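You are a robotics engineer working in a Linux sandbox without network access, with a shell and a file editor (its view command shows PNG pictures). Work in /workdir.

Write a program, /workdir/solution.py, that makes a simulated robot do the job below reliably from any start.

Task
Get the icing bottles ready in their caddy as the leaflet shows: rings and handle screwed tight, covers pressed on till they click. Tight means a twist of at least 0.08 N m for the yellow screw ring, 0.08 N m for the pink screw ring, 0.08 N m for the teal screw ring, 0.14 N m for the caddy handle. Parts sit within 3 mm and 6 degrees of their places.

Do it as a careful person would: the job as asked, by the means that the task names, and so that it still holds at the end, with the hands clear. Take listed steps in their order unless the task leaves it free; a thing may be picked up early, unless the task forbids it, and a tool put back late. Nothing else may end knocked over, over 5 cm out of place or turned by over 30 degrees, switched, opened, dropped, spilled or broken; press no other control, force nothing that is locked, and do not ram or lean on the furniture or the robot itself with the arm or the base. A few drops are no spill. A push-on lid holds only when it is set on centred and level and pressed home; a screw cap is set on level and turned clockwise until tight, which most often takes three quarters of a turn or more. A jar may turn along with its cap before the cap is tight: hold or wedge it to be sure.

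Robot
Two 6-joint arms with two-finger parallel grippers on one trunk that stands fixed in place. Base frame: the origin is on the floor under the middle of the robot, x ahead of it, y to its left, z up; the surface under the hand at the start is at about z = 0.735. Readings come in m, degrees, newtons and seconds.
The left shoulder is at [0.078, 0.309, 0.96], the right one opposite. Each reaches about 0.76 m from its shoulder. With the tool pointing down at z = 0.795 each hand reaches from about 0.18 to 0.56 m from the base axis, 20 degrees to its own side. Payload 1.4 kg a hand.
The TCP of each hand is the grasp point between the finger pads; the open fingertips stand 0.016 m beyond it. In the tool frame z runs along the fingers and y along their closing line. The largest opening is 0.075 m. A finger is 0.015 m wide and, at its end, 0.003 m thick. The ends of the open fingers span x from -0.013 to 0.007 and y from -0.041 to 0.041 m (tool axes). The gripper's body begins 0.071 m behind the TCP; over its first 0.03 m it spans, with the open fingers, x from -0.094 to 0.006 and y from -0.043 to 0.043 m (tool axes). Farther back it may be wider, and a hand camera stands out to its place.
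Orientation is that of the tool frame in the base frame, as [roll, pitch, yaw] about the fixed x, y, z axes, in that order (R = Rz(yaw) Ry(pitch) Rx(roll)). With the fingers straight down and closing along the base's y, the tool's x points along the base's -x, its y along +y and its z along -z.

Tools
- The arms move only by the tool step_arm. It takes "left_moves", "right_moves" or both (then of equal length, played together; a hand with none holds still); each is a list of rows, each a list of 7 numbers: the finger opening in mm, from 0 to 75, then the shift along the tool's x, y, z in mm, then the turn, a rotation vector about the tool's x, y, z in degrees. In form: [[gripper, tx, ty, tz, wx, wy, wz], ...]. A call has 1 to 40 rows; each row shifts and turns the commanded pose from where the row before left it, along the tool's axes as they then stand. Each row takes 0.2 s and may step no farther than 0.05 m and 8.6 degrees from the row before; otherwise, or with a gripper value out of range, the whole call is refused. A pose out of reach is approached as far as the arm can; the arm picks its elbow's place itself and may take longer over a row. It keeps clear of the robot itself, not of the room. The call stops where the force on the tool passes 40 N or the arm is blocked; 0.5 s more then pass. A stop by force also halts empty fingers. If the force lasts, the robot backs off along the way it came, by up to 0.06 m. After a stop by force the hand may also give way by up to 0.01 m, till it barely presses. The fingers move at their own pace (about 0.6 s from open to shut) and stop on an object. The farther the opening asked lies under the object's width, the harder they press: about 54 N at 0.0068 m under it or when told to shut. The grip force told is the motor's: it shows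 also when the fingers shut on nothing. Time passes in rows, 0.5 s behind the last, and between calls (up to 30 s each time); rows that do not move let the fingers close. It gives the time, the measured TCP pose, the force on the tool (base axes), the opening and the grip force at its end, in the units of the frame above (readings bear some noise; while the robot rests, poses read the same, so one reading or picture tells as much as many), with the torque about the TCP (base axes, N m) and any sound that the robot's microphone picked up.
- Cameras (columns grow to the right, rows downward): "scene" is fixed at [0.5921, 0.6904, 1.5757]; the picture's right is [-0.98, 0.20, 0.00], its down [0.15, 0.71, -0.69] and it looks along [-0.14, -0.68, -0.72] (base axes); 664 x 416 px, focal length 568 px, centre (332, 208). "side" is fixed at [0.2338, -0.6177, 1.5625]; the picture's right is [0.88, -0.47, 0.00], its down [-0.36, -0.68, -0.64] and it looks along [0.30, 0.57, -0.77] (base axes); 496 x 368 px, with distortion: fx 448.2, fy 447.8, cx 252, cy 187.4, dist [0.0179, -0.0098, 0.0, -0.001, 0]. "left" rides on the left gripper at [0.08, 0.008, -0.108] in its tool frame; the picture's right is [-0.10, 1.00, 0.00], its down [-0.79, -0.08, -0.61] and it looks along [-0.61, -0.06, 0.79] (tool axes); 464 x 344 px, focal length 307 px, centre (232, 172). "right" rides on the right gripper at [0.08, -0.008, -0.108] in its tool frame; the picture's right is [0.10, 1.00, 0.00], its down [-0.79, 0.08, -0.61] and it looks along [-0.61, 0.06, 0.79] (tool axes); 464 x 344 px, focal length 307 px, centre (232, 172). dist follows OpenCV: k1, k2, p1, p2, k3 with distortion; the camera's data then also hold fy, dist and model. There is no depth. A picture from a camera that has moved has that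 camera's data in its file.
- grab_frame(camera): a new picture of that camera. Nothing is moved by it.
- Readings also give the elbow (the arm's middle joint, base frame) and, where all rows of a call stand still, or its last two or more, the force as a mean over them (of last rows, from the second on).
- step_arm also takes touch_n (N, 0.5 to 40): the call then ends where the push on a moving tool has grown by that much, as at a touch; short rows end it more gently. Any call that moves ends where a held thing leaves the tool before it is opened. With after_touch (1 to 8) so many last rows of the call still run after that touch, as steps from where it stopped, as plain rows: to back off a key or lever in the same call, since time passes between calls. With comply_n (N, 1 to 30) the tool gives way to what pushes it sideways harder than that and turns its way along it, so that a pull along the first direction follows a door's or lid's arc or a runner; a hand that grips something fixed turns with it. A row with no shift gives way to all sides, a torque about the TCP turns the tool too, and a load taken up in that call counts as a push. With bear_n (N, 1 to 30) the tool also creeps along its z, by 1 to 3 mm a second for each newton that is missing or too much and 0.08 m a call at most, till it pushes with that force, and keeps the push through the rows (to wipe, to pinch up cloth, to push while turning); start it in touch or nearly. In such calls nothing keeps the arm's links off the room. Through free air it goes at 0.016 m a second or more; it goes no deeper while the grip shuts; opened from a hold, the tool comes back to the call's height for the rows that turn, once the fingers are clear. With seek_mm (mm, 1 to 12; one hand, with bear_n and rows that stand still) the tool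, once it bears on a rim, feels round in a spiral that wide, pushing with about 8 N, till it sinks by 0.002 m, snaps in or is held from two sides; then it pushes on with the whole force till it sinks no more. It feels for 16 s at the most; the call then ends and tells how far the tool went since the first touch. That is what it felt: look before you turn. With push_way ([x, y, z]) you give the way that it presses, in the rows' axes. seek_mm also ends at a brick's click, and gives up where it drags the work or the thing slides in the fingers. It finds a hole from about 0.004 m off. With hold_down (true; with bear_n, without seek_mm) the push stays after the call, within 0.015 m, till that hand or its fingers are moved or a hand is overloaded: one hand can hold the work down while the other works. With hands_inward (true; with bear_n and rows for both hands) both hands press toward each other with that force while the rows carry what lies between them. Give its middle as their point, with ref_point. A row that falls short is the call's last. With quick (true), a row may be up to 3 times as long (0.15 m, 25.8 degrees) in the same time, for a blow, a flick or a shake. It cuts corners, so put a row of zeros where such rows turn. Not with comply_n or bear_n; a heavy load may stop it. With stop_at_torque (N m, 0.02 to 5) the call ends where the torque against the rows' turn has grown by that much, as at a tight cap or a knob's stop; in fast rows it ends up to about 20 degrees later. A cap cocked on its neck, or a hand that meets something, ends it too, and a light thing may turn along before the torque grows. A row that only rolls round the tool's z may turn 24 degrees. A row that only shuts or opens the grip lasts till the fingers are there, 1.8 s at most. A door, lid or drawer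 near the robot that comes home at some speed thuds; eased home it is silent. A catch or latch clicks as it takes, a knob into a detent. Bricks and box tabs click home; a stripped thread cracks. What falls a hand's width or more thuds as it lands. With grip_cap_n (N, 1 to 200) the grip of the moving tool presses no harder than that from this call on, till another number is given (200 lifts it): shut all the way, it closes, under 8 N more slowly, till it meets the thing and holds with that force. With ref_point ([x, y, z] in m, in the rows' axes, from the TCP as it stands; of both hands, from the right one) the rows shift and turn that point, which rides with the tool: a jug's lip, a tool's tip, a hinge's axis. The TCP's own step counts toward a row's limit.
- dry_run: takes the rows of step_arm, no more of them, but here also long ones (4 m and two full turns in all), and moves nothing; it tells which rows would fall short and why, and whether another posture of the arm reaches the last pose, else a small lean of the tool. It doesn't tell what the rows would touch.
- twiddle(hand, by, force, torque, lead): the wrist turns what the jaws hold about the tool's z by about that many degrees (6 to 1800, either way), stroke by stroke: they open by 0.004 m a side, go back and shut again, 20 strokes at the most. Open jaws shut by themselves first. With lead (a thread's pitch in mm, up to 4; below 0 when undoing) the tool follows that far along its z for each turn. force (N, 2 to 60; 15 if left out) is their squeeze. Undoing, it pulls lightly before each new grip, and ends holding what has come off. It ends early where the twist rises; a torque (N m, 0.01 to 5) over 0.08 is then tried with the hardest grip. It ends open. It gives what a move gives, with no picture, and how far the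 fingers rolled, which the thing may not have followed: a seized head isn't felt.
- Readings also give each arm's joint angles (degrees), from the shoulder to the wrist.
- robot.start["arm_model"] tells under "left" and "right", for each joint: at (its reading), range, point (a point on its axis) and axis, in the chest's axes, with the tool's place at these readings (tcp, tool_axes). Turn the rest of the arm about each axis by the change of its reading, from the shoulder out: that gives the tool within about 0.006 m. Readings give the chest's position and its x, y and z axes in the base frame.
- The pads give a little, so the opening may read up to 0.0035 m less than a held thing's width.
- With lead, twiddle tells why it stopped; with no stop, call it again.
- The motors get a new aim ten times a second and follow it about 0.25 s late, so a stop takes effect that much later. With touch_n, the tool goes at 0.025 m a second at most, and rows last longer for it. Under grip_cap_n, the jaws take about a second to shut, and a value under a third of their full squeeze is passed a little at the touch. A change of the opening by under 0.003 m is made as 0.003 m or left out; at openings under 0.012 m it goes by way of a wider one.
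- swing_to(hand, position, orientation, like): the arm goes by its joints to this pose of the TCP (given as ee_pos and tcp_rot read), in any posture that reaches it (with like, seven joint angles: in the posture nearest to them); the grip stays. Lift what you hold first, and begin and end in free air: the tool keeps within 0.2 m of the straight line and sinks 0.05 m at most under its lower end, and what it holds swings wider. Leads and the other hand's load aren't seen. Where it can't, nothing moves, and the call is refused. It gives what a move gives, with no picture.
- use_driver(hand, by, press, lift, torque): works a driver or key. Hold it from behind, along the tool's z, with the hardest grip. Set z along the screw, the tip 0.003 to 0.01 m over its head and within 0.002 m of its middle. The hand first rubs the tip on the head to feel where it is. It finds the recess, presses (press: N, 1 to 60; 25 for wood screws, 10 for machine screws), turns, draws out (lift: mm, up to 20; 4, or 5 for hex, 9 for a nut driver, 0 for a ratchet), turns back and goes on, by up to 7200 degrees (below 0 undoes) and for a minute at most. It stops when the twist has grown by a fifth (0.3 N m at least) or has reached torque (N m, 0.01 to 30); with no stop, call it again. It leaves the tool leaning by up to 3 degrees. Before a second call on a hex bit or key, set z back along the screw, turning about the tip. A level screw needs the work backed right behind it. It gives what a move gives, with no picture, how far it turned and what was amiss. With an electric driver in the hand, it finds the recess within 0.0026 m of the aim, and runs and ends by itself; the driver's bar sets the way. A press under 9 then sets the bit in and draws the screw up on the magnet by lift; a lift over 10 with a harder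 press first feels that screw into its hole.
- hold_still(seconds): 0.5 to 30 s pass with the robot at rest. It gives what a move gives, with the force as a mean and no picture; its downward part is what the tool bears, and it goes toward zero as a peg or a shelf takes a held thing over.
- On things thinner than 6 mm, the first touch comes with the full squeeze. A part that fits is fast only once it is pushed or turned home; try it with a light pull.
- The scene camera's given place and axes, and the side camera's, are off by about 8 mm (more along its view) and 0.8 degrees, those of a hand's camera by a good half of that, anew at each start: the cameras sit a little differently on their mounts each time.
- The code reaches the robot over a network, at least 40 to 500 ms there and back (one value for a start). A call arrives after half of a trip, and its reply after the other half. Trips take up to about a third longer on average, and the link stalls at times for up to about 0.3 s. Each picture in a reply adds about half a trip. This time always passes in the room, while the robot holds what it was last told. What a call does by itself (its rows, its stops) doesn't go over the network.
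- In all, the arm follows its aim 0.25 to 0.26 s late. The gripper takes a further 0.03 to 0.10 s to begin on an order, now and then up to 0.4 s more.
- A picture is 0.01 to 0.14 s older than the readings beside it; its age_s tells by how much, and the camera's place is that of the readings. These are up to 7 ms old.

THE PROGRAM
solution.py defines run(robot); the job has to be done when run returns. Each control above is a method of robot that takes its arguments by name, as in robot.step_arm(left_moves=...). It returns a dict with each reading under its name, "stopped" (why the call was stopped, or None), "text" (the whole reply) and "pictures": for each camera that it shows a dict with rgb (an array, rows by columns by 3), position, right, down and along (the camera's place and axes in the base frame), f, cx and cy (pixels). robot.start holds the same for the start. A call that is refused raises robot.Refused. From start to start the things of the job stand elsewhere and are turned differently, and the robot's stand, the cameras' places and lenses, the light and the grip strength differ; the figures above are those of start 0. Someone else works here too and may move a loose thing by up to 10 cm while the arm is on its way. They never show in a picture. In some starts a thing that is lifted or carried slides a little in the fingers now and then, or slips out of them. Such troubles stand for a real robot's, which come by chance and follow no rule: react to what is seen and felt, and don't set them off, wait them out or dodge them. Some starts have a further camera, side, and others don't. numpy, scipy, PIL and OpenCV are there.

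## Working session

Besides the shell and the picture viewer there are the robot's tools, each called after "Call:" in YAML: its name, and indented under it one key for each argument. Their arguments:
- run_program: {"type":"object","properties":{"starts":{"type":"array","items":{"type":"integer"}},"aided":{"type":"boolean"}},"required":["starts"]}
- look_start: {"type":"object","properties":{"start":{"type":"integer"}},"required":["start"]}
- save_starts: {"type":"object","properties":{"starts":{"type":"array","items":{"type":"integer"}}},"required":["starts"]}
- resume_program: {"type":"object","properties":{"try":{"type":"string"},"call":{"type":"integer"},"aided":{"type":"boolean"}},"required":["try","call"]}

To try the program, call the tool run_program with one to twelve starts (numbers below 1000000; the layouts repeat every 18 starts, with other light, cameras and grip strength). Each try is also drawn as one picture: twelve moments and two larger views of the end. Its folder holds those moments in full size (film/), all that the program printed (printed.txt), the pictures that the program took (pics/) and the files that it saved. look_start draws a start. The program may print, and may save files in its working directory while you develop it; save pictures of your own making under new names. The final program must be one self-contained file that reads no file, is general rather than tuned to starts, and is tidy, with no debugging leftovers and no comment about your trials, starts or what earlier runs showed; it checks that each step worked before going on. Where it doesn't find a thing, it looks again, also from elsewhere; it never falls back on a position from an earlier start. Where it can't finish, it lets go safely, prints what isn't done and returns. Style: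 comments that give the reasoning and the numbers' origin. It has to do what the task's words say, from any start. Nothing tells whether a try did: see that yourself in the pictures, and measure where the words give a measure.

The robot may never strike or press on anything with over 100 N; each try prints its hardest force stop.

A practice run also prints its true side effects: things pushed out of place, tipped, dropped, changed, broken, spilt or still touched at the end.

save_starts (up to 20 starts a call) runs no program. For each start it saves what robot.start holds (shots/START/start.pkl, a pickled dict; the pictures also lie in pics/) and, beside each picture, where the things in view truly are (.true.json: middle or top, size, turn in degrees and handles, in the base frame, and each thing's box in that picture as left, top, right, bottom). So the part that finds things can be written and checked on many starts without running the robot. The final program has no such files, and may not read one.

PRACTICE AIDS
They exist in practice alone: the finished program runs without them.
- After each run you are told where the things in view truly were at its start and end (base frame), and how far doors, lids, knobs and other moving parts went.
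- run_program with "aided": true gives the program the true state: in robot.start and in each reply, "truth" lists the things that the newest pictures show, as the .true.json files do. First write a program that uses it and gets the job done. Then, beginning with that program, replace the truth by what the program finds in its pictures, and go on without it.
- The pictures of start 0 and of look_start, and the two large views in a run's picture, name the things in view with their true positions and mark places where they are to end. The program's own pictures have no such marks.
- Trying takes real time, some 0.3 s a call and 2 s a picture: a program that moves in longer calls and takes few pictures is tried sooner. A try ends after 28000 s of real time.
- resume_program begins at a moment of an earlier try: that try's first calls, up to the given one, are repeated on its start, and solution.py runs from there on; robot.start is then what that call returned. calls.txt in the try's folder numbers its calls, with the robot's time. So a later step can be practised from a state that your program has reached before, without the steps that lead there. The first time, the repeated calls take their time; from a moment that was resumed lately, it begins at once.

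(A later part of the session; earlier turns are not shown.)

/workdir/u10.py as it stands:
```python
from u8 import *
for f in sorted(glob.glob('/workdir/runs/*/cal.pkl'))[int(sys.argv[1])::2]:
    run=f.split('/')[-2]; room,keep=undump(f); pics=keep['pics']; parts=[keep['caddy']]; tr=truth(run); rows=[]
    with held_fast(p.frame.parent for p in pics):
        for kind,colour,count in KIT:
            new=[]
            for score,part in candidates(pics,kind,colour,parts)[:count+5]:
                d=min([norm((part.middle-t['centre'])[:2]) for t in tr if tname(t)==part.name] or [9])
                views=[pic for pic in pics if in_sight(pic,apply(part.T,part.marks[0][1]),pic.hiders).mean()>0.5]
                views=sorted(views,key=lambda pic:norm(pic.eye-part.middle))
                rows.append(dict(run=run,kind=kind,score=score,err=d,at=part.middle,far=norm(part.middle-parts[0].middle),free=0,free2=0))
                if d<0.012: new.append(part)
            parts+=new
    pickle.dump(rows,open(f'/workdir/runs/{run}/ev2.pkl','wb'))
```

```bash
cd /workdir && cat src/c_arm.py src/d_room.py
```

```text
# ---------------------------------------------------------------- the hand

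FULL_OPENING = 75 * MM
# The point between the pads (mm, tool axes) that is put on a part's axis: well inside the pads for a bottle, and
# 7 to 9 mm above the lowest corner of the fingers for things that are taken close over the table. At the edge of
# the arm's reach the fingertips alone have to do.
DEEP, SHALLOW, TIP, BRINK = (-4, 0, 2), (0.5, 0, 9), (2, 0, 13), (4.2, 0, 18.6)
PADS = np.multiply(SHALLOW, MM)
# A finger's outline as (x, thickness, z) in the tool's axes, mm, measured in the hand cameras' pictures.
FINGER_EDGE = [(-56.2, 2.7, -40), (-39.4, 1.55, -22), (-18, 0.1, 1.9), (-4.85, 0, 15.9), (6, 0, 16), (6, 2.8, 16),
               (6.1, 7.55, -11), (6.3, 23.25, -49)]
FINGER_TIP = [(x, t, z) for xs, thick, z in (((-5, 6), 2.8, 16), ((-29.5, 6), 7.6, -11)) for x in xs for t in (0, thick)]
FINGER_ROOT = ([(x, t, -10) for x in (-29, 6.3) for t in (-0.3, 7.9)] + [(6.3, 23.5, -49), (-66, 2, -49)]
               + [(x, t, -72) for x in (-94, 6.3) for t in (-0.3, 23.5)])
PALM = Piece([(x, y, z) for x in (-94, 7) for y in (-48, 48) for z in (-61, -100)], None)


def hand_shape(opening):
    shape = [PALM]
    for s in (1, -1):
        edge, tip, root = ((np.array(points) + (0, opening / MM / 2, 0)) * (1, s, 1)
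                           for points in (FINGER_EDGE[::s], FINGER_TIP, FINGER_ROOT))
        shape += [Piece(edge, "dark", line=True), Piece(tip, "dark"), Piece(root, None)]
    return shape


def camera_mount(side):
    along = unit([-0.6093, 0.0595 * side, 0.7907])
    right = unit(np.cross(along, UP))
    T = shift(0.08, -0.008 * side, -0.108)
    T[:3, :3] = np.column_stack([right, np.cross(along, right), along])
    return T


# For keeping clear of things the hand is a set of balls (x, y, z, radius). A finger is filled row by row:
# (z, x of its back edge, thickness). The palm, wrist and camera are drawn a few mm larger than they are.
FINGER_BALLS = MM * np.array([
    (x, thick / 2, z, thick / 2)
    for z, back, thick in ((14.6, -5, 2.8), (9, -11.5, 4), (2, -18, 5.2), (-5, -24, 6.4), (-12, -30, 8), (-22, -39, 12),
                           (-35, -51, 17.5), (-49, -68, 23))
    for x in np.linspace(6 - thick / 2, back + thick / 2, math.ceil((6 - back - thick) / max(8.2, 1.2 * thick)) + 1)])
BODY_BALLS = MM * np.array(
    [(x, y, -81, 23) for x in (-74, -44, -14) for y in (-28, 0, 28)]
    + [(x, y, z, 12) for x in (-84, -4) for y in (-38, 38) for z in (-71, -90)]
    + [(-44, 0, z, 36) for z in (-120, -155, -190)]
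    + [(x, 0, -120, 14) for x in (10, 35, 60)] + [(87, y, -117, 14) for y in (-7, 7)])


def finger_balls(opening):
    return np.vstack([(FINGER_BALLS + (0, opening / 2, 0, 0)) * (1, s, 1, 1) for s in (1, -1)])


def carried(T, balls):
    points = apply(T, balls[:, :3])
    return np.concatenate([points, np.broadcast_to(balls[:, 3:], points.shape[:-1] + (1,))], -1)


def arm_balls(chain, q):
    """Balls that cover the arm from the elbow to the palm."""
    frames = chain.links(q)
    forearm = np.array([(x, 0, 0.06, 0.045) for x in (0.02, 0.08, 0.135, 0.19, 0.245)])
    wrist = np.array([(0, 0, -0.04, 0.04), (0, 0, -0.074, 0.04)])
    return np.concatenate([carried(frames[2], forearm), carried(frames[3], wrist), carried(frames[6], BODY_BALLS)], -2)


# ---------------------------------------------------------------- moving one arm

# Friction lets each joint rest anywhere within a band about its command, and a moving joint trails at the band's edge.
# The band's middle and half width, from commands set against readings: a constant part, and a part per N m of load.
BAND_MIDDLE = np.radians([(0, -0.16, -0.12, -0.05, 0, 0), (0, -0.014, 0, 0.16, 0, 0)])
BAND = np.radians([(0.45, 0.51, 1.12, 1.13, 1.05, 0.84), (0, 0.128, 0, 0.29, 0, 0)])
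STIFFNESS = np.array([80.0, 80, 80, 10, 10, 10])
# Behind the motor, whose angle is read, each link has some play and sags under its weight (rad per N m).
PLAY = np.radians([0.185, 0.08, 0.015, 0.04, 0.135, 0.08])
SAG = np.radians([0, 0.066, 0.083, 0.344, 0.14, 0])
LINK_WEIGHTS = ((1, 13.7, (0, 0, 0.13)), (2, 9.8, (0.12, 0, 0.05)), (3, 4.4, (0, 0, -0.05)), (4, 3.9, (0, 0, -0.01)),
                (5, 5.9, (-0.005, 0, -0.08)))
ROW_SHIFT, ROW_TURN = 45 * MM, 8.2 * DEG


def weight_torques(chain, q):
    frames, twists = chain.links(q), chain.twists(q)
    torque = np.zeros(6)
    for k, weight, centre in LINK_WEIGHTS:
        torque[:k + 1] += (twists.T @ np.r_[-UP, np.cross(apply(frames[k], centre), -UP)])[:k + 1] * weight
    return torque


def stretch(chain, q):
    """How far the wrist is from the arm's upright axis, in units of 0.33 m."""
    return norm((chain.links(q)[3] - chain.base)[..., :2, 3]) / 0.33


def paced(chain, path, speed=1.0):
    """One posture a row along a path, starting gently and ending slowly so that no joint coasts past its aim."""
    frames = chain.links(path)
    steps = step_of(inv(frames[6][:-1]) @ frames[6][1:])
    joint_steps = np.abs(np.diff(path, axis=0)) / (10 * DEG)
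    # A stretched arm has more inertia and swings on after a stop, so its big joints go slower.
    big = np.maximum(norm(np.diff(frames[3][:, :3, 3], axis=0)) / ROW_SHIFT, joint_steps[:, :PITCH].max(1) / 1.5)
    rows = np.max([norm(steps[:, :3]) / ROW_SHIFT, norm(steps[:, 3:]) / ROW_TURN, joint_steps.max(1),
                   big * stretch(chain, path[1:]) ** 2 * min(1, 1.5 * speed)], 0)
    run = np.r_[0, np.cumsum(rows + 1e-9)]
    for n in range(1, 400):
        k = np.arange(n)
        strides = np.minimum(0.9 * speed, np.minimum(0.3 * 2.0 ** np.minimum(k, 9), 0.04 * 2.3 ** np.minimum(k[::-1], 9)))
        if strides.sum() >= run[-1]:
            break
    at = np.cumsum(strides) / strides.sum() * run[-1]
    return np.column_stack([np.interp(at, run, joint) for joint in path.T])


class Arm:
    """One arm, steered joint by joint. q and T are the posture and the tool's pose as they truly are, not as read."""

    def __init__(self, robot, hand, side):
        self.robot, self.hand, self.side = robot, hand, side
        self.chain, self.plain = TrueChain(side), Chain(side)
        self.camera, self.gain = Frame(camera_mount(side), mm=(3, 3, 6), deg=0.4), np.ones(3)
        self.play, self.more_lag = np.zeros(6), np.zeros((2, 6))
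        self.opening, self.load, self.load_width, self.sure, self.stopped = FULL_OPENING, None, 0.0, False, False
        self.partner, self.goal, self.bad_goals = None, None, []
        self.take_in(robot.start, np.eye(4))
        self.command = self.plain.fk(self.read)

    def take_in(self, reply, fix, reversal=None):
        """Note a reply. fix: what pictures added to the tool's pose. reversal: reading and play where joints last turned back."""
        self.reply, self.width = reply, reply[self.hand + "_width"]
        T = shift(*reply[self.hand + "_ee_pos"])
        T[:3, :3] = Rotation.from_euler("xyz", reply[self.hand + "_tcp_rot"], degrees=True).as_matrix()
        self.read = self.plain.ik(T)
        if reversal is not None:
            self.play = np.clip(reversal[1] - (self.read - reversal[0]), -PLAY, PLAY)
        self.q = self.read + self.play + SAG * weight_torques(self.plain, self.read)
        self.tool = Frame(np.eye(4), Posture(self.chain, self.q), hand_shape(self.width), mm=1.0, deg=0.15)
        self.tool.local = fix
        if self.load:
            self.load.parent.parent = self.tool

    @property
    def T(self):
        return self.tool.T

    @property
    def in_hand(self):
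        return self.load.parent.local @ self.load.local

    @property
    def force(self):
        return np.array(self.reply[self.hand + "_contact_force"])

    def send(self, goals, **options):
        """Command tool poses, one a row. Rows are relative and the robot rounds them, so their rounded sum is kept."""
        rows = []
        for goal in goals:
            step = step_of(inv(self.command) @ goal)
            for left in range(max(1, math.ceil(max(norm(step[:3]) / 0.049, norm(step[3:]) / (8.5 * DEG)))), 0, -1):
                step = step_of(inv(self.command) @ goal) / left
                row = np.r_[(step[:3] / MM).round(1), (step[3:] / DEG).round(2)]
                rows.append([self.opening / MM] + row.tolist())
                self.command = self.command @ nudge(row * np.repeat([MM, DEG], 3))
        for first in range(0, len(rows), 40):
            try:
                reply = self.robot.step_arm(**{self.hand + "_moves": rows[first:first + 40]}, **options)
            except self.robot.Refused as refusal:
                self.stopped = True
                self.finish(self.robot.hold_still(seconds=0.5), None)
                raise Trouble(f"a move was refused: {refusal}")
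            self.stopped = bool(reply["stopped"]) or "out of reach" in reply["text"]
            if self.stopped:
                break
        return reply

    def finish(self, reply, reversal):
        self.take_in(reply, self.tool.local, reversal)
        if self.stopped:
            # A stop moves the commands of both hands to about where they are.
            self.partner.take_in(reply, self.partner.tool.local)
            for arm in (self, self.partner):
                arm.command, arm.sure = arm.plain.fk(arm.read), False

    def drive(self, postures, bear=0.0, learn=False, **options):
        """Go through postures, one a row, each joint commanded ahead by its lag. Returns whether nothing stopped it.

        bear is a downward force (N), for all rows or for each. With learn, what each joint ends short by is added to its lag.
        """
        if not self.sure:
            self.pin_command()
        q, read, play, way = self.q, self.read, self.play, np.zeros(6)
        reversal, commands = np.array([read, play]), []
        point = apply(inv(self.T), self.load.middle) if self.load else PADS
        lifts = (self.load.weight if self.load else 0) - np.broadcast_to(bear, len(postures))
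        for goal, lift in zip(postures, lifts):
            # Starting or reversing a joint costs more error than a thirtieth of a degree gains.
            asked = ((goal - q) * way > 0) | (np.abs(goal - q) > 0.03 * DEG)
            new_way = np.where(asked, np.sign(goal - q), way)
            reversal = np.where(new_way != way, [read, play], reversal)
            way, q, play = new_way, np.where(asked, goal, q), np.where(asked, -PLAY * new_way, play)
            torque = weight_torques(self.plain, q)
            read = q - SAG * torque - play
            middle = read + BAND_MIDDLE[0] + BAND_MIDDLE[1] * torque
            middle += lift * self.plain.jacobian(q, apply(self.plain.fk(q), point))[Z] / STIFFNESS
            lag = way * (BAND[0] + BAND[1] * np.abs(torque)) + ((way < 0) * self.more_lag[0] + (way > 0) * self.more_lag[1])
            commands.append(middle + lag)
        # Left at the edge of its band a joint slips on by fits, so the command ends well inside it.
        commands = np.clip(commands + [middle + 0.3 * lag] * 2, LOW + DEG, HIGH - DEG)
        commands[:, ELBOW] = np.maximum(commands[:, ELBOW], FORE_BEND + 3 * DEG)
        self.finish(self.send(self.plain.fk(commands), **options), reversal)
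        if learn and not self.stopped:
            self.more_lag += np.clip(read - self.read, -0.6 * DEG, 0.6 * DEG) * np.array([way < 0, way > 0])
        return not self.stopped

    def pin_command(self):
        """Command the present posture absolutely, after which the commanded pose is known exactly."""
        T = self.plain.fk(self.read)
        orientation = Rotation.from_matrix(T[:3, :3]).as_euler("xyz", degrees=True)
        try:
            reply = self.robot.swing_to(hand=self.hand, position=T[:3, 3].tolist(), orientation=orientation.tolist(),
                                        like=np.degrees(np.insert(self.read, 2, 0)).tolist())
        except self.robot.Refused:
            return
        self.command, self.sure, self.stopped = T, True, bool(reply["stopped"])
        self.finish(reply, (self.read, self.play))

    def aversion(self, q):
        """A cost for postures that are like one in which the present step has gone wrong."""
        return sum(2.0 * (np.abs(q - bad).max(-1) < 15 * DEG) for bad in self.bad_goals)

    def joints_for(self, T):
        return self.chain.ik(T @ inv(self.tool.local))

    def go(self, poses, speed, **options):
        """Take the tool straight from pose to pose, or as far as the arm reaches."""
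        path = [self.T]
        for T in np.reshape(poses, (-1, 4, 4)):
            step = step_of(inv(path[-1]) @ T)
            n = math.ceil(max(norm(step[:3]) / (10 * MM), norm(step[3:]) / (3 * DEG), 1))
            path += [path[-1] @ nudge(step * k / n) for k in range(1, n + 1)]
        path = self.joints_for(np.array(path))
        path = path[np.cumsum(np.isnan(path).any(1)) == 0]
        return len(path) > 1 and self.drive(paced(self.chain, path, speed), **options)

    def press(self, force):
        """Bear down on what is between the pads, gradually, and ease off again."""
        ramp_up = np.linspace(0, force, 2 + math.ceil(force / 4))[1:]
        forces = np.r_[ramp_up, force, force, ramp_up[::-1], 0]
        return self.drive([self.q] * len(forces), forces)

    def plan_drop(self, goal, point):
        """The turn of each joint that takes a point on the tool to where the goal has it, by shoulder and wrist alone."""
        joints, q = [SHOULDER, PITCH, SWING, ROLL], self.q.copy()
        for _ in range(3):
            T = self.chain.fk(q) @ self.tool.local
            miss = np.r_[apply(goal, point) - apply(T, point), step_of(goal @ inv(T))[5]]
            q[joints] += np.linalg.solve(self.chain.jacobian(q, apply(T, point))[np.ix_([0, 1, 2, 5], joints)], miss)
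        return q - self.q

    def line_up(self, goal, point, tolerance):
        """Set the wrist so that lowering the shoulder alone will take a point on the tool to its goal.

        The big joints move in jumps worth some millimetres. The wrist's land within 0.1 degree after a short run-up.
        """
        way = np.zeros(6)
        for _ in range(6):
            change = self.plan_drop(goal, point) * (np.arange(6) >= PITCH)
            lever = norm(self.chain.jacobian(self.q, apply(self.T, point))[:2].T)
            change *= np.abs(change) * np.maximum(lever, 0.04) > tolerance
            if not change.any():
                return True
            way = np.where(way == 0, np.sign(change), way)
            back = np.where(change == 0, 0, way * np.minimum(way * change - DEG, 0))
            run_up = [back / 2, back, back] * bool(back.any())
            ease = [back + (change - back) * k for k in (0.04, 0.4, 0.75, 0.92, 1)]
            if not self.drive(self.q + np.array(run_up + ease), learn=True):
                break
        return False

    def drop(self, goal, point, **options):
        """Lower the shoulder alone until the point is level with its goal."""
        change = self.plan_drop(goal, point) * (np.arange(6) == SHOULDER)
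        return self.drive(paced(self.chain, self.q + np.array([0 * change, change]), 0.1), **options)

    def settle(self):
        """Wait until the arm has stopped swinging."""
        for _ in range(4):
            before = self.T
            self.take_in(self.robot.hold_still(seconds=0.5), self.tool.local, (self.read, self.play))
            if norm((self.T - before)[:3, 3]) < 0.5 * MM:
                break

    def set_fingers(self, opening, **options):
        self.opening = opening
        self.finish(self.send([self.command] * 3, **options), (self.read, self.play))

    def snap(self):
        data = self.robot.grab_frame(camera=self.hand)["pictures"][self.hand]
        return Picture(data, Rider(self.camera, self.tool), [self.tool], self.gain)


# ---------------------------------------------------------------- keeping clear of things

FAR = 0.05
# The robot itself refuses to bring its arms nearer to each other than about 55 mm between these balls.
ARM_GAP = 0.075


def gap_to_posts(balls, posts):
    """The least gap, up to FAR, between each set of balls and the posts.

    A post is a prism on the table over a line with a margin round it: (x0, y0, x1, y1, margin, z of its top).
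    """
    x, y, z, radius = balls.reshape(-1, 4).T
    gap = np.full(len(x), FAR)
    for x0, y0, x1, y1, margin, top in posts:
        ex, ey = x1 - x0, y1 - y0
        span = margin + radius + FAR
        near = np.nonzero((z - radius < top + FAR) & (np.abs(x - x0 - ex / 2) < span + abs(ex) / 2)
                          & (np.abs(y - y0 - ey / 2) < span + abs(ey) / 2))[0]
        dx, dy, above = x[near] - x0, y[near] - y0, z[near] - top
        t = np.clip((dx * ex + dy * ey) / (ex * ex + ey * ey + 1e-12), 0, 1)
        beside = np.hypot(dx - t * ex, dy - t * ey) - margin
        distance = np.where((beside > 0) & (above > 0), np.hypot(beside, above), np.maximum(beside, above))
        gap[near] = np.minimum(gap[near], distance - radius[near])
    return gap.reshape(balls.shape[:-1]).min(-1)


def height(balls):
    return (balls[..., Z] - balls[..., 3]).min(-1) - TABLE_Z


def gap_between(balls, fixed):
    gap = np.full(balls.shape[:-2], np.inf)
    for ball in fixed:
        gap = np.minimum(gap, (norm(balls[..., :3] - ball[:3]) - balls[..., 3]).min(-1) - ball[3])
    return gap


def bulk_of(arm, q=None):
    """Balls that cover an arm with its fingers and its load, as it stands or in given postures."""
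    q = arm.q if q is None else q
    held = [carried(arm.in_hand, arm.load.balls)] if arm.load else []
    return np.concatenate([arm_balls(arm.chain, q), carried(arm.chain.fk(q), np.vstack([finger_balls(max(arm.width, arm.opening))] + held))], -2)


def between(a, b):
    return np.linspace(a, b, math.ceil(np.abs(b - a).max() / (2 * DEG)) + 2)


def raised(chain, q, level):
    """The postures that lift the tool straight up to a level, drawn in toward the shoulder where reach runs out."""
    T, path = chain.fk(q), [q]
    need = min(joint_room(q), 3 * DEG) - DEG
    inward = unit((chain.base - T)[:3, 3] * (1, 1, 0)) * np.arange(0, 0.03, 0.001)[:, None]
    count = math.ceil((level - T[Z, 3]) / 0.01)
    for rise in [(level - T[Z, 3]) / max(count, 1)] * count:
        options = shift(inward[:, X], inward[:, Y], rise) @ T
        postures = chain.ik(options)
        good = np.nonzero(joint_room(postures) >= need)[0]
        if not len(good):
            break
        T = options[good[0]]
        path.append(postures[good[0]])


# The robot's own stand: the slab that carries the arms, the post behind its middle, and the two shoulders.
STAND = [(0.07, -0.36, 0.07, 0.36, 0.1, 0.89), (0, -0.05, 0, 0.05, 0.1, 2.0), (0.07, 0.3, 0.07, 0.3, 0.055, 1.02),
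         (0.07, -0.3, 0.07, -0.3, 0.055, 1.02)]
# Until the table has been looked over: anything up to 0.145 m tall may stand on it, the leaflets begin 0.7 m ahead,
# and there are taller things off to the right.
UNSEEN = [(0.5, -1, 0.5, 1, 0.4, 0.88), (0.95, -1, 0.95, 1, 0.25, 1.1), (0.2, -0.68, 0.6, -0.68, 0.2, 0.94)]


class Room:
    """The arms and what stands round them."""

    def __init__(self, robot):
        self.arms = [Arm(robot, "left", -1), Arm(robot, "right", 1)]
        for arm, partner in zip(self.arms, self.arms[::-1]):
            arm.partner = partner
        self.parts, self.fixtures, self.free_table, self.margin = [], None, None, 45 * MM
        self.doubts = []

    @property
    def bodies(self):
        return self.parts + [arm.tool for arm in self.arms]

    def posts(self, but=()):
        if self.fixtures is None:
            return STAND + UNSEEN
        but = list(but) + [arm.load for arm in self.arms]
        # The heights of things well beyond the parts aren't known, so the arms keep out of there.
        places = np.array([part.middle for part in self.parts])
        far, right = max(0.7, places[:, X].max() + 0.035) + 0.25, min(-0.5, places[:, Y].min() - 0.14) - 0.2
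        walls = [(far, -1, far, 1, 0.25, 1.1), (0.2, right, 0.6, right, 0.2, 0.94)]
        return STAND + walls + self.fixtures + self.doubts + [post for part in self.parts if part not in but for post in part.posts]

    def clearance(self, arm, q):
        balls = bulk_of(arm, q)
        return np.minimum(gap_to_posts(balls, self.posts()), height(balls))

    def home(self, arm):
        """A posture out of the other arm's way, high over the table's corner."""
        return arm.plain.ik(shift(0.27, -0.42 * arm.side, 1.02) @ leaning(-0.5 * arm.side, 0))

    def ways(self, arm, goal):
        """Ways up, across and down to a posture, shortest first: one lot that cross level, one that slope or bend toward home."""
        ends = np.array([arm.q, goal])
        heights = arm.chain.fk(ends)[:, Z, 3]
        up, down = (raised(arm.chain, q, heights.min() + 0.4) for q in ends)

        def legs(i, j, bend):
            a, b = up[:i + 1], down[:j + 1]
            via = (1 - bend) * (a[-1] + b[-1]) / 2 + bend * self.home(arm)
            return a, np.vstack([between(a[-1], via), between(via, b[-1])[1:]]), b[::-1]

        rises = np.ceil((heights.min() - heights) / 0.01 + np.arange(0, 40, 2)[:, None]).clip(0).astype(int)
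        others = sorted(product(range(0, len(up), 4), range(0, len(down), 4), (0, 0.35, 0.7)), key=lambda way: np.dot(way, (1, 1, 40)))
        return (legs(i, j, 0) for i, j in rises), (legs(*way) for way in others)

    def route(self, arm, goal, shy=False):
        """The legs of the shortest clear way to a posture. With shy, it also keeps off the other arm as that stands.

        Posts have no overhangs, so the way up from a clear pose is clear.
        """
        if np.isnan(goal).any():
            raise Trouble(f"the {arm.hand} arm doesn't reach there")
        routes, arm.goal = [(-1, None)], goal
        least = min(ARM_GAP, self.apart(arm, arm.q)) - 8 * MM
        for ways in self.ways(arm, goal):
            for legs in ways:
                gap = self.clearance(arm, legs[1]).min()
                if gap > routes[-1][0] and (not shy or self.apart(arm, np.vstack(legs)) > least):
                    routes.append((gap, [leg for leg in legs if len(leg) > 1]))
                    if gap >= self.margin:
                        return routes[-1][1]
            if routes[-1][0] > 0.6 * self.margin:
                break
        if routes[-1][0] < 0.3 * self.margin:
            raise Trouble(f"no clear way for the {arm.hand} arm")
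        return next(legs for gap, legs in routes if gap >= routes[-1][0] - 2 * MM)

    def apart(self, arm, postures):
        """The least gap to the other arm in these postures."""
        return gap_between(bulk_of(arm, postures), bulk_of(arm.partner)).min()

    def make_way(self, arm, postures):
        if self.apart(arm, postures) < ARM_GAP:
            self.follow(arm.partner, self.route(arm.partner, self.home(arm.partner)))

    def travel(self, arm, goal):
        legs = self.route(arm, goal)
        self.make_way(arm, np.vstack(legs))
        self.follow(arm, legs)

    def follow(self, arm, legs):
        arm.more_lag[:], arm.tool.local = 0, np.eye(4)
        for leg in legs:
            if not arm.drive(paced(arm.chain, leg, 0.6 if arm.load else 1)):
                raise Trouble(f"the {arm.hand} arm was stopped on its way: {arm.reply['stopped']}")
        if stretch(arm.chain, arm.q) > 1.25:
            arm.settle()

    def views(self, arm, target, row, distances):
        """Clear postures in which a point shows at a row of the hand's picture, with the camera's place in each."""
        heading, zenith, distance = grid(np.arange(0, 360, 10) * DEG, np.arange(-10, 86, 6) * DEG, distances)
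        ray = arm.camera.local[:3, :3] @ unit([0, (row - 172) / 307, 1])
        T = leaning(heading, zenith - math.atan2(-ray[X], ray[Z]))
        eyes = target - apply(T, ray) * distance[:, None]
        T[:, :3, 3] = eyes - apply(T, arm.camera.local[:3, 3])
        q = arm.chain.ik(T)
        good = joint_room(q) > 5 * DEG
        good[good] = self.clearance(arm, q[good]) > self.margin
        return q[good], eyes[good]
```

```bash
cd /workdir && (python3 u10.py 0 > tmp/u10_0.txt 2>&1 &) ; cat src/a_geo.py src/b_vis.py
```

```text
import math
from contextlib import contextmanager
from itertools import combinations, islice, product

import cv2
import numpy as np
from scipy.optimize import least_squares
from scipy.spatial import ConvexHull
from scipy.spatial.transform import Rotation

MM = 0.001
DEG = math.pi / 180
TABLE_Z = 0.735
UP = np.array([0.0, 0.0, 1.0])
X, Y, Z = 0, 1, 2


class Trouble(Exception):
    """A step didn't work out; it is tried anew from what a fresh look shows."""


# ---------------------------------------------------------------- poses (4x4, also in stacks)

def unit(v):
    return np.asarray(v, float) / np.linalg.norm(v, axis=-1, keepdims=True)


def norm(v):
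    return np.linalg.norm(v, axis=-1)


def wrap(angle, period=2 * math.pi):
    return (angle + period / 2) % period - period / 2


def shift(x=0, y=0, z=0):
    T = np.zeros(np.broadcast(x, y, z).shape + (4, 4)) + np.eye(4)
    T[..., X, 3], T[..., Y, 3], T[..., Z, 3] = x, y, z
    return T


def turn(axis, angle):
    T = np.zeros(np.shape(angle) + (4, 4)) + np.eye(4)
    i, j = (axis + 1) % 3, (axis + 2) % 3
    T[..., i, i] = T[..., j, j] = np.cos(angle)
    T[..., j, i] = np.sin(angle)
    T[..., i, j] = -T[..., j, i]
    return T


def nudge(step):
    """The pose for a shift and a rotation vector."""
    T = shift(*step[:3])
    T[:3, :3] = cv2.Rodrigues(np.asarray(step[3:], float))[0]
    return T


def step_of(T):
    """The shift and the rotation vector of a pose."""
    return np.concatenate([T[..., :3, 3], Rotation.from_matrix(T[..., :3, :3]).as_rotvec()], -1)


def inv(T):
    return np.linalg.inv(T)


def apply(T, points):
    origin = T[..., :3, 3] if np.ndim(points) == 1 else T[..., None, :3, 3]
    return np.asarray(points) @ T[..., :3, :3].swapaxes(-1, -2) + origin


def grid(*axes):
    """Every combination of the given values, as one flat array per axis."""
    return [a.ravel() for a in np.meshgrid(*axes, indexing="ij")]


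def bearing(v):
    return np.arctan2(v[..., Y], v[..., X])


TOOL_DOWN = turn(Y, math.pi)


def leaning(heading, lean):
    """The tool with its closing line level and its fingers leaning from straight down toward heading."""
    return turn(Z, heading) @ turn(Y, -np.asarray(lean)) @ TOOL_DOWN


# ---------------------------------------------------------------- the arms' kinematics

# Link sizes and joint ranges as robot.start["arm_model"] gives them.
UPPER, FORE, FORE_BEND = 0.264, math.hypot(0.245, 0.06), math.atan2(0.06, 0.245)
LOW = np.radians([-148, -88, 2, -88, 2, -118])
HIGH = np.radians([173, 118, 175, 88, 178, 118])
TURRET, SHOULDER, ELBOW, PITCH, SWING, ROLL = range(6)


class Chain:
    """An arm's six joints. side is 1 for the right arm and -1 for the left."""

    def __init__(self, side):
        self.side, self.base, self.zero = side, shift(0.06, -0.3 * side, 0.96), np.zeros(6)
        self.tcp = np.array([-0.044, 0, -0.1663])

    def links(self, q):
        """The frames after each joint, and last the tool's."""
        s, q = self.side, q + self.zero
        frames = [self.base @ turn(Z, s * q[..., 0])]
        for link in (shift(0.02) @ turn(Y, q[..., 1]),
                     shift(0, 0, UPPER) @ turn(Y, q[..., 2] - math.pi / 2),
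                     shift(0.245, 0, 0.06) @ turn(Y, q[..., 3] - math.pi / 2),
                     shift(0, 0, -0.074) @ turn(X, -s * (q[..., 4] - math.pi / 2)),
                     turn(Z, -s * q[..., 5]),
                     shift(*self.tcp) @ TOOL_DOWN):
            frames.append(frames[-1] @ link)
        return frames

    def fk(self, q):
        return self.links(q)[-1]

    def ik(self, T):
        """Joint angles for a tool pose, elbow up; NaN where it is out of reach."""
        T = inv(self.base) @ T
        w = apply(T, self.tcp)
        azimuth = bearing(w)
        M = turn(Z, -azimuth) @ T @ TOOL_DOWN
        pitch = np.arctan2(M[..., 0, 2], M[..., 2, 2])
        swing = -np.arcsin(np.clip(M[..., 1, 2], -1, 1))
        roll = np.arctan2(M[..., 1, 0], M[..., 1, 1])
        out, up = norm(w[..., :2]) - 0.02 + 0.074 * np.sin(pitch), w[..., Z] + 0.074 * np.cos(pitch)
        c = (out ** 2 + up ** 2 - UPPER ** 2 - FORE ** 2) / (2 * UPPER * FORE)
        bend = np.arccos(np.where(np.abs(c) <= 1, c, np.nan))
        shoulder = np.arctan2(out, up) - np.arctan2(FORE * np.sin(bend), UPPER + FORE * np.cos(bend))
        elbow, s = bend + FORE_BEND, self.side
        q = [s * azimuth, shoulder, elbow, math.pi + pitch - shoulder - elbow, math.pi / 2 - s * swing, -s * roll]
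        return np.stack(q, -1) - self.zero

    def twists(self, q):
        """Motion of the tool per radian of each joint: rows 0-2 the shift at the origin, rows 3-5 the turn."""
        frames, s = self.links(q), self.side
        axes = np.array([k * f[:3, i] for f, i, k in zip(frames, (Z, Y, Y, Y, X, Z), (s, 1, 1, 1, -s, -s))])
        return np.vstack([np.cross([f[:3, 3] for f in frames[:6]], axes).T, axes.T])

    def jacobian(self, q, point):
        """Shift of a point that rides on the tool (rows 0-2) and turn (rows 3-5), per radian of each joint."""
        twists = self.twists(q)
        return np.vstack([twists[:3] + np.cross(twists[3:].T, point).T, twists[3:]])


def joint_room(q):
    """How far the nearest joint is from its limit, or the elbow from straight (rad); below 0 if out of reach."""
    # The wrist's pitch lags more and more over the last degrees of its range, so these don't count.
    high = HIGH - 5 * DEG * (np.arange(6) == PITCH)
    room = np.minimum(np.minimum(q - LOW, high - q).min(-1), (q[..., ELBOW] - FORE_BEND - 8 * DEG) / 2)
    return np.nan_to_num(room, nan=-1.0)


# ---------------------------------------------------------------- shapes, frames and fitting them to pictures

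class Piece:
    """A bit of a part (corners in mm): a convex solid, a flat rim that faces one way, or an open line.

    look tells what lies inside its outline: "any", "dark" (darker than outside), a colour, or None if it only hides.
    """

    def __init__(self, corners, look, facing=None, line=False):
        self.corners, self.look, self.facing, self.line = np.asarray(corners, float) * MM, look, facing, line
        self.middle = self.corners.mean(0)
        self.radius = norm(self.corners - self.middle).max()
        solid = facing is None and not line
        self.planes = np.unique(ConvexHull(self.corners).equations.round(5), axis=0) if solid else None


def lathe(profile, n=32, at=(0, 0)):
    angles = np.arange(n) * 2 * math.pi / n
    return [(at[0] + r * math.cos(a), at[1] + r * math.sin(a), z) for r, z in profile for a in angles]


def octagons(profile, at=(0, 0)):
    return [(at[0] + sx * a, at[1] + sy * b, z) for half, cut, z in profile for sx in (-1, 1) for sy in (-1, 1)
            for a, b in ((half, half - cut), (half - cut, half))]


def twists_of(T):
    R = T[:3, :3]
    return np.block([[R, np.cross(T[:3, 3], R.T).T], [np.zeros((3, 3)), R]])


class Frame:
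    """A pose relative to a parent, and how far it may be off."""

    def __init__(self, local, parent=None, shape=(), mm=0, deg=0):
        self.local, self.parent, self.shape = local, parent, shape
        self.expect(mm, deg)

    def expect(self, mm=0, deg=0):
        """Let fits move the frame by about so much, along and about its own axes, from where it is now."""
        self.prior = self.local
        self.sigma = np.r_[np.broadcast_to(mm, 3) * MM, np.broadcast_to(deg, 3) * DEG]

    @property
    def T(self):
        return self.local if self.parent is None else self.parent.T @ self.local

    def unknowns(self):
        """What can move this frame, each with the motion (shift at the origin, turn) that its six numbers give."""
        return (self.parent.unknowns() if self.parent else []) + ([(self, twists_of(self.T))] if self.sigma.any() else [])

    def offset(self):
        return step_of(inv(self.prior) @ self.local)

    def correct(self, step):
        self.local = self.local @ nudge(step)


@contextmanager
def held_fast(frames):
    """Keep fits from moving these frames for a while."""
    saved = [(frame, frame.sigma) for frame in frames]
    for frame, _ in saved:
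        frame.sigma = np.zeros(6)
    try:
        yield
    finally:
        for frame, sigma in saved:
            frame.sigma = sigma


class Rider:
    """A frame as it rode on its parent at one moment; all riders of a frame share its relative pose."""

    def __init__(self, frame, parent):
        self.frame, self.parent, self.shape = frame, parent, frame.shape

    @property
    def T(self):
        return self.parent.T @ self.frame.local

    def unknowns(self):
        return self.parent.unknowns() + ([(self.frame, twists_of(self.T))] if self.frame.sigma.any() else [])


class TrueChain(Chain):
    """An arm as it truly stands: each joint is some degrees off its reading, by an amount that fits can find.

    Pictures of known places show the tool's position to be read rightly in one posture, with the hand pointing down
    ahead of the shoulder, whatever these amounts are. So they come with a shift of the whole arm that cancels them there.
    """

    def __init__(self, side):
        super().__init__(side)
        self.plain, self.sigma = Chain(side), np.zeros(6)
        self.tcp = self.tcp + (0, 0, 2.7 * MM)
        self.stand = self.base @ nudge([1.3 * MM, 0, -1.6 * MM, -0.12 * DEG * side, -0.87 * DEG, 0])
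        self.gauge = shift(0.393, -0.291 * side, 0.97) @ TOOL_DOWN
        self.gauge_q = self.plain.ik(self.gauge)
        self.correct(np.zeros(6))

    def offset(self):
        return self.zero

    def correct(self, step):
        self.zero = self.zero + step
        error = self.plain.fk(self.gauge_q + self.zero)[:3, 3] - self.gauge[:3, 3]
        self.base = shift(*-error) @ self.stand
        self.base_shift = -self.plain.jacobian(self.gauge_q, self.gauge[:3, 3]) * np.repeat([1, 0], 3)[:, None]


class Posture:
    """The tool's pose at given joint angles; it can be a frame's parent."""

    def __init__(self, chain, q):
        self.chain, self.q, self.zero = chain, q, None

    @property
    def T(self):
        if self.zero is not self.chain.zero:
            self.zero, self.tool = self.chain.zero, self.chain.fk(self.q)
        return self.tool

    def unknowns(self):
        return [(self.chain, self.chain.twists(self.q) + self.chain.base_shift)] if self.chain.sigma.any() else []


# Colours are told by a = ln(red/green), b = ln(green/blue), by how red a wood is (a - 0.71 b) and by ln(brightness), once
# the picture is balanced so that the table reads TABLE_COLOUR. The ranges enclose pixels sampled from each material.
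TABLE_COLOUR = np.array([200.0, 165.0, 115.0])
ANY = (-9, 9)
COLOURS = {
    "table": ((0.06, 0.3), (0.235, 0.5), (-0.15, -0.005), (4.6, 9)),
    "glare": ((0, 0.3), (0.1, 0.5), (-9, 0.02), (5.25, 9)),
    "brown": ((0.15, 0.45), (0.16, 0.5), (0, 0.2), (3.4, 5.35)),
    "yellow": ((-0.05, 0.32), (0.6, 9), ANY, (4, 9)),
    "pink": ((0.28, 9), (-0.2, 0.19), (0.2, 9), (4.3, 9)),
    "teal": ((-9, -0.25), (-0.02, 0.4), ANY, (3.6, 9)),
    "blue": ((-9, -0.12), (-0.6, -0.06), ANY, (3.4, 9)),
    "white": ((-0.08, 0.11), (-0.08, 0.19), ANY, (4.75, 9)),
    "grey": ((-0.1, 0.2), (-0.12, 0.255), ANY, (4.1, 9)),
}


def ramp(value, low, high):
    return np.clip((value - low) / (high - low), 0, 1)


def tones(rgb):
    red, green, blue = np.moveaxis(np.log(rgb + 8), -1, 0)
    return red - green, green - blue, red - 1.71 * green + 0.71 * blue, np.maximum(np.maximum(red, green), blue)


def likeness(tone, look):
    like = 1.0
    for value, (low, high), soft in zip(tone, COLOURS[look], (0.03, 0.03, 0.02, 0.12)):
        like = like * ramp(np.minimum(value - low, high - value), -soft, soft)
    return like


def white_balance(pictures):
    """The gains that give the table, the commonest bright orange in the pictures, its known hue."""
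    rgb = np.vstack([pic.rgb[::4, ::4].reshape(-1, 3) for pic in pictures]).astype(np.float32)
    a, b, _, bright = tones(rgb)
    wood = (np.abs(a - 0.18) < 0.13) & (np.abs(b - 0.35) < 0.14) & (bright > 5.05) & (rgb.max(1) < 250)
    gain = TABLE_COLOUR / np.median(rgb[wood], 0) if wood.sum() > 500 else np.ones(3)
    return gain / gain.mean()


class Picture:
    def __init__(self, data, frame, hiders=(), gain=(1, 1, 1)):
        self.frame, self.hiders, self.gain, self.maps = frame, list(hiders), np.float32(gain), {}
        self.f = data["f"]
        self.centre = np.array([data["cx"], data["cy"]]) - 0.5
        self.rgb = cv2.GaussianBlur(np.asarray(data["rgb"], np.uint8), (0, 0), 0.6)
        self.size = np.array(self.rgb.shape[1::-1])

    def map(self, look):
        """For each pixel, 0 to 255: how much it is of a colour, an "edge", or a dark "spot"."""
        if look not in self.maps:
            rgb = self.rgb * self.gain
            shade = np.log(rgb.mean(2) + 25)
            if look == "edge":
                like = ramp(np.hypot(*np.gradient(cv2.GaussianBlur(shade, (0, 0), 1.0))), 0.015, 0.09)
            elif look == "spot":
                like = ramp(cv2.morphologyEx(shade, cv2.MORPH_BLACKHAT, np.ones((11, 11))), 0.12, 0.36)
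            else:
                like = likeness(tones(cv2.GaussianBlur(rgb, (0, 0), 0.6)), look)
            self.maps[look] = (255 * like).astype(np.uint8)
        return self.maps[look]

    @property
    def eye(self):
        return self.frame.T[:3, 3]

    def project(self, points):
        Q = apply(inv(self.frame.T), points)
        return Q[..., :2] / np.maximum(Q[..., 2:], MM) * self.f + self.centre, Q[..., 2]

    def ray(self, uv):
        xy = (np.asarray(uv, float) - self.centre) / self.f
        return np.concatenate([xy, np.ones(xy.shape[:-1] + (1,))], -1) @ self.frame.T[:3, :3].T

    def on_level(self, uv, z):
        way = self.ray(uv)
        return self.eye + way * ((z - self.eye[Z]) / way[..., Z:])

    def sample(self, uv):
        return pick(self.rgb, uv) * self.gain


def pick(image, uv):
    """The image's values at any array of places. OpenCV takes them in rows of limited length."""
    flat = uv.reshape(-1, 2).astype(np.float32)
    rows = np.pad(flat, ((0, -len(flat) % 256 or 256), (0, 0))).reshape(-1, 256, 2)
    values = cv2.remap(image, rows, None, cv2.INTER_LINEAR, borderMode=cv2.BORDER_REPLICATE)
    return values.reshape((-1,) + image.shape[2:])[:len(flat)].reshape(uv.shape[:-1] + image.shape[2:]).astype(np.float32)


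def hidden_by(piece, eyes, points, grow):
    """Which of the sight lines from the eyes to the points (in the piece's frame) pass through the piece."""
    eyes, length = np.broadcast_to(eyes, points.shape), norm(points - eyes)
    way = (points - eyes) / length[:, None]
    along = np.clip((way * (piece.middle - eyes)).sum(1), 0, length)
    near = norm(eyes + way * along[:, None] - piece.middle) < piece.radius + grow
    hidden = np.zeros(len(points), bool)
    if near.any():
        normals = piece.planes[:, :3].T
        slope = way[near] @ normals
        cut = (grow - eyes[near] @ normals - piece.planes[:, 3]) / np.where(np.abs(slope) < 1e-9, 1e-9, slope)
        enter = np.where(slope < 0, cut, 0).max(1).clip(0)
        leave = np.where(slope >= 0, cut, np.inf).min(1)
        hidden[near] = enter < np.minimum(leave, length[near] - MM - 3 * max(grow, 0))
    return hidden


def unhidden(eyes, points, bodies, grow):
    """Which sight lines pass all the bodies with some room to spare."""
    eyes, clear = np.broadcast_to(eyes, points.shape), np.ones(len(points), bool)
    for body in bodies:
        into = inv(body.T)
        for piece in body.shape:
            if piece.planes is not None and clear.any():
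                clear[clear] = ~hidden_by(piece, apply(into, eyes[clear]), apply(into, points[clear]), grow)
    return clear


def in_sight(pic, points, others):
    """Which points lie in the picture with none of the other bodies before them."""
    uv, depth = pic.project(points)
    keep = (depth > 0.01) & (uv > 3).all(1) & (uv < pic.size - 4).all(1)
    keep[keep] = unhidden(pic.eye, points[keep], others, 1.2 * MM)
    return keep


def outline(pic, body, others=(), spacing=2.0):
    """Visible outline points of a body in its own frame, their outward normals in the picture, their piece numbers."""
    T = body.T
    eye = apply(inv(T), pic.eye)
    P, N, K = [np.zeros((0, 3))], [np.zeros((0, 2))], [np.zeros(0, int)]
    for k, piece in enumerate(body.shape):
        # Lines are the edges of a hand as its own camera sees them.
        if (piece.look is None or piece.line != (body in pic.hiders)
                or piece.facing is not None and unit(eye - piece.middle) @ piece.facing < 0.15):
            continue
        uv, depth = pic.project(apply(T, piece.corners))
        if depth.min() < 0.01 or (uv.max(0) < 0).any() or (uv.min(0) > pic.size).any():
            continue
        if piece.line:
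            a = np.arange(len(uv) - 1)
            b = a + 1
        else:
            a = cv2.convexHull(uv.astype(np.float32), returnPoints=False).ravel()
            b = np.roll(a, -1)
        edge = uv[b] - uv[a]
        length = norm(edge) + 1e-9
        run = np.r_[0, np.cumsum(length)]
        s = np.arange(spacing / 2, run[-1], max(spacing, run[-1] / 160))
        i = np.searchsorted(run, s) - 1
        t = ((s - run[i]) / length[i])[:, None]
        t = t * depth[a[i], None] / (t * depth[a[i], None] + (1 - t) * depth[b[i], None])
        points = piece.corners[a[i]] * (1 - t) + piece.corners[b[i]] * t
        seen = np.ones(len(s), bool)
        # A rim lies in its body's surface, so it is tested a little above that.
        probe = points if piece.facing is None else points + piece.facing * 1.5 * MM
        for own in body.shape:
            if own is not piece and own.planes is not None and not piece.line:
                seen &= ~hidden_by(own, eye, probe, -0.1 * MM)
        P.append(points[seen])
        N.append((np.column_stack([edge[i, 1], -edge[i, 0]]) / length[i, None])[seen])
        K.append(np.full(seen.sum(), k))
    P, N, K = np.vstack(P), np.vstack(N), np.concatenate(K)
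    keep = in_sight(pic, apply(T, P), [other for other in list(others) + pic.hiders if other is not body])
    return P[keep], N[keep], K[keep]


def edges_near(pic, body, uv, N, K, reach):
    """Along each outline normal, in half pixels: where the picture has edges, and how much each is like the part's."""
    s = np.arange(-reach - 2.5, reach + 2.6, 0.5)
    line = uv[:, None] + N[:, None] * s[None, :, None]
    across = np.column_stack([N[:, 1], -N[:, 0]])[:, None]
    colour = sum(pic.sample(line + across * k) for k in (-1, 0, 1)) / 3
    change = (colour[:, 2:] - colour[:, :-2])[:, 4:-4]
    slope = norm(change)
    contrast = slope / (colour.mean(2)[:, 5:-5] + 40)
    # Wood grain and noise stay under a contrast of about 0.07.
    weight = contrast ** 2 / (contrast ** 2 + 0.07 ** 2) * (0.7 + 0.5 * np.minimum(contrast, 0.6))
    looks = np.array([piece.look for piece in body.shape])[K]
    for look in set(looks):
        rows = looks == look
        if look == "dark":
            weight[rows] *= change[rows].sum(2) > 0
        elif look != "any":
            like = likeness(tones(colour[rows]), look)
            weight[rows] *= 0.1 + 0.9 * np.clip(like[:, :-10] - 0.8 * like[:, 10:], 0, 1)
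    before, here, after = slope[:, :-2], slope[:, 1:-1], slope[:, 2:]
    fraction = np.clip(0.5 * (before - after) / np.minimum(before - 2 * here + after, -1e-9), -1, 1)
    return s[6:-6] + 0.5 * fraction, ((here >= before) & (here > after)) * weight[:, 1:-1]


def fit(pairs, others=(), reaches=(10, 6, 3, 2)):
    """Move all uncertain frames until each (picture, body) outline lies on the picture's edges.

    Edges are looked for within each reach (pixels) in turn. Returns for each pair how well each point is borne out, 0 to 1.
    """
    index = {}
    for pic, body in pairs:
        for unknown, _ in pic.frame.unknowns() + body.unknowns():
            index.setdefault(unknown, 6 * len(index))
    sigma = np.concatenate([np.zeros(0)] + [unknown.sigma for unknown in index])
    support = [np.zeros(0)] * len(pairs)
    for reach in reaches:
        seen = []
        for i, (pic, body) in enumerate(pairs):
            P, N, K = outline(pic, body, others)
            support[i] = np.zeros(0)
            if len(P) >= 3:
                uv = pic.project(apply(body.T, P))[0]
                seen.append((i, P, N, uv) + edges_near(pic, body, uv, N, K, reach + 1))
        for width in np.maximum(reach * np.array([0.6, 0.4, 0.3]), 0.6):
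            H, pulls = np.eye(len(sigma)), np.zeros(len(sigma))
            for i, P, N, first_uv, at, score in seen:
                pic, body = pairs[i]
                points = apply(body.T, P)
                uv, depth = pic.project(points)
                miss = at - ((uv - first_uv) * N).sum(1)[:, None]
                like = score / (1 + (miss / width) ** 2) ** 2
                best = np.arange(len(like)), like.argmax(1)
                support[i] = like[best]
                rate = np.column_stack([N, -(N * (uv - pic.centre)).sum(1) / pic.f]) * (pic.f / depth)[:, None]
                rate = rate @ pic.frame.T[:3, :3].T
                rate = np.hstack([rate, np.cross(points, rate)])
                moves = np.zeros((6, len(sigma)))
                for sign, frame in ((1, body), (-1, pic.frame)):
                    for unknown, twists in frame.unknowns():
                        moves[:, index[unknown]:index[unknown] + 6] += sign * twists
                moves *= sigma
                # Neighbouring points share their errors, so four of them count as one.
                weight = support[i] / (4 * max(0.6, width / 2) ** 2)
                H += moves.T @ (rate.T @ (rate * weight[:, None])) @ moves
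                pulls += moves.T @ (rate.T @ (weight * miss[best]))
            if index:
                off = np.concatenate([unknown.offset() for unknown in index]) / np.where(sigma > 0, sigma, np.inf)
                step = np.linalg.solve(H, pulls - off) * sigma
                for unknown, k in index.items():
                    unknown.correct(step[k:k + 6])
    return support
```

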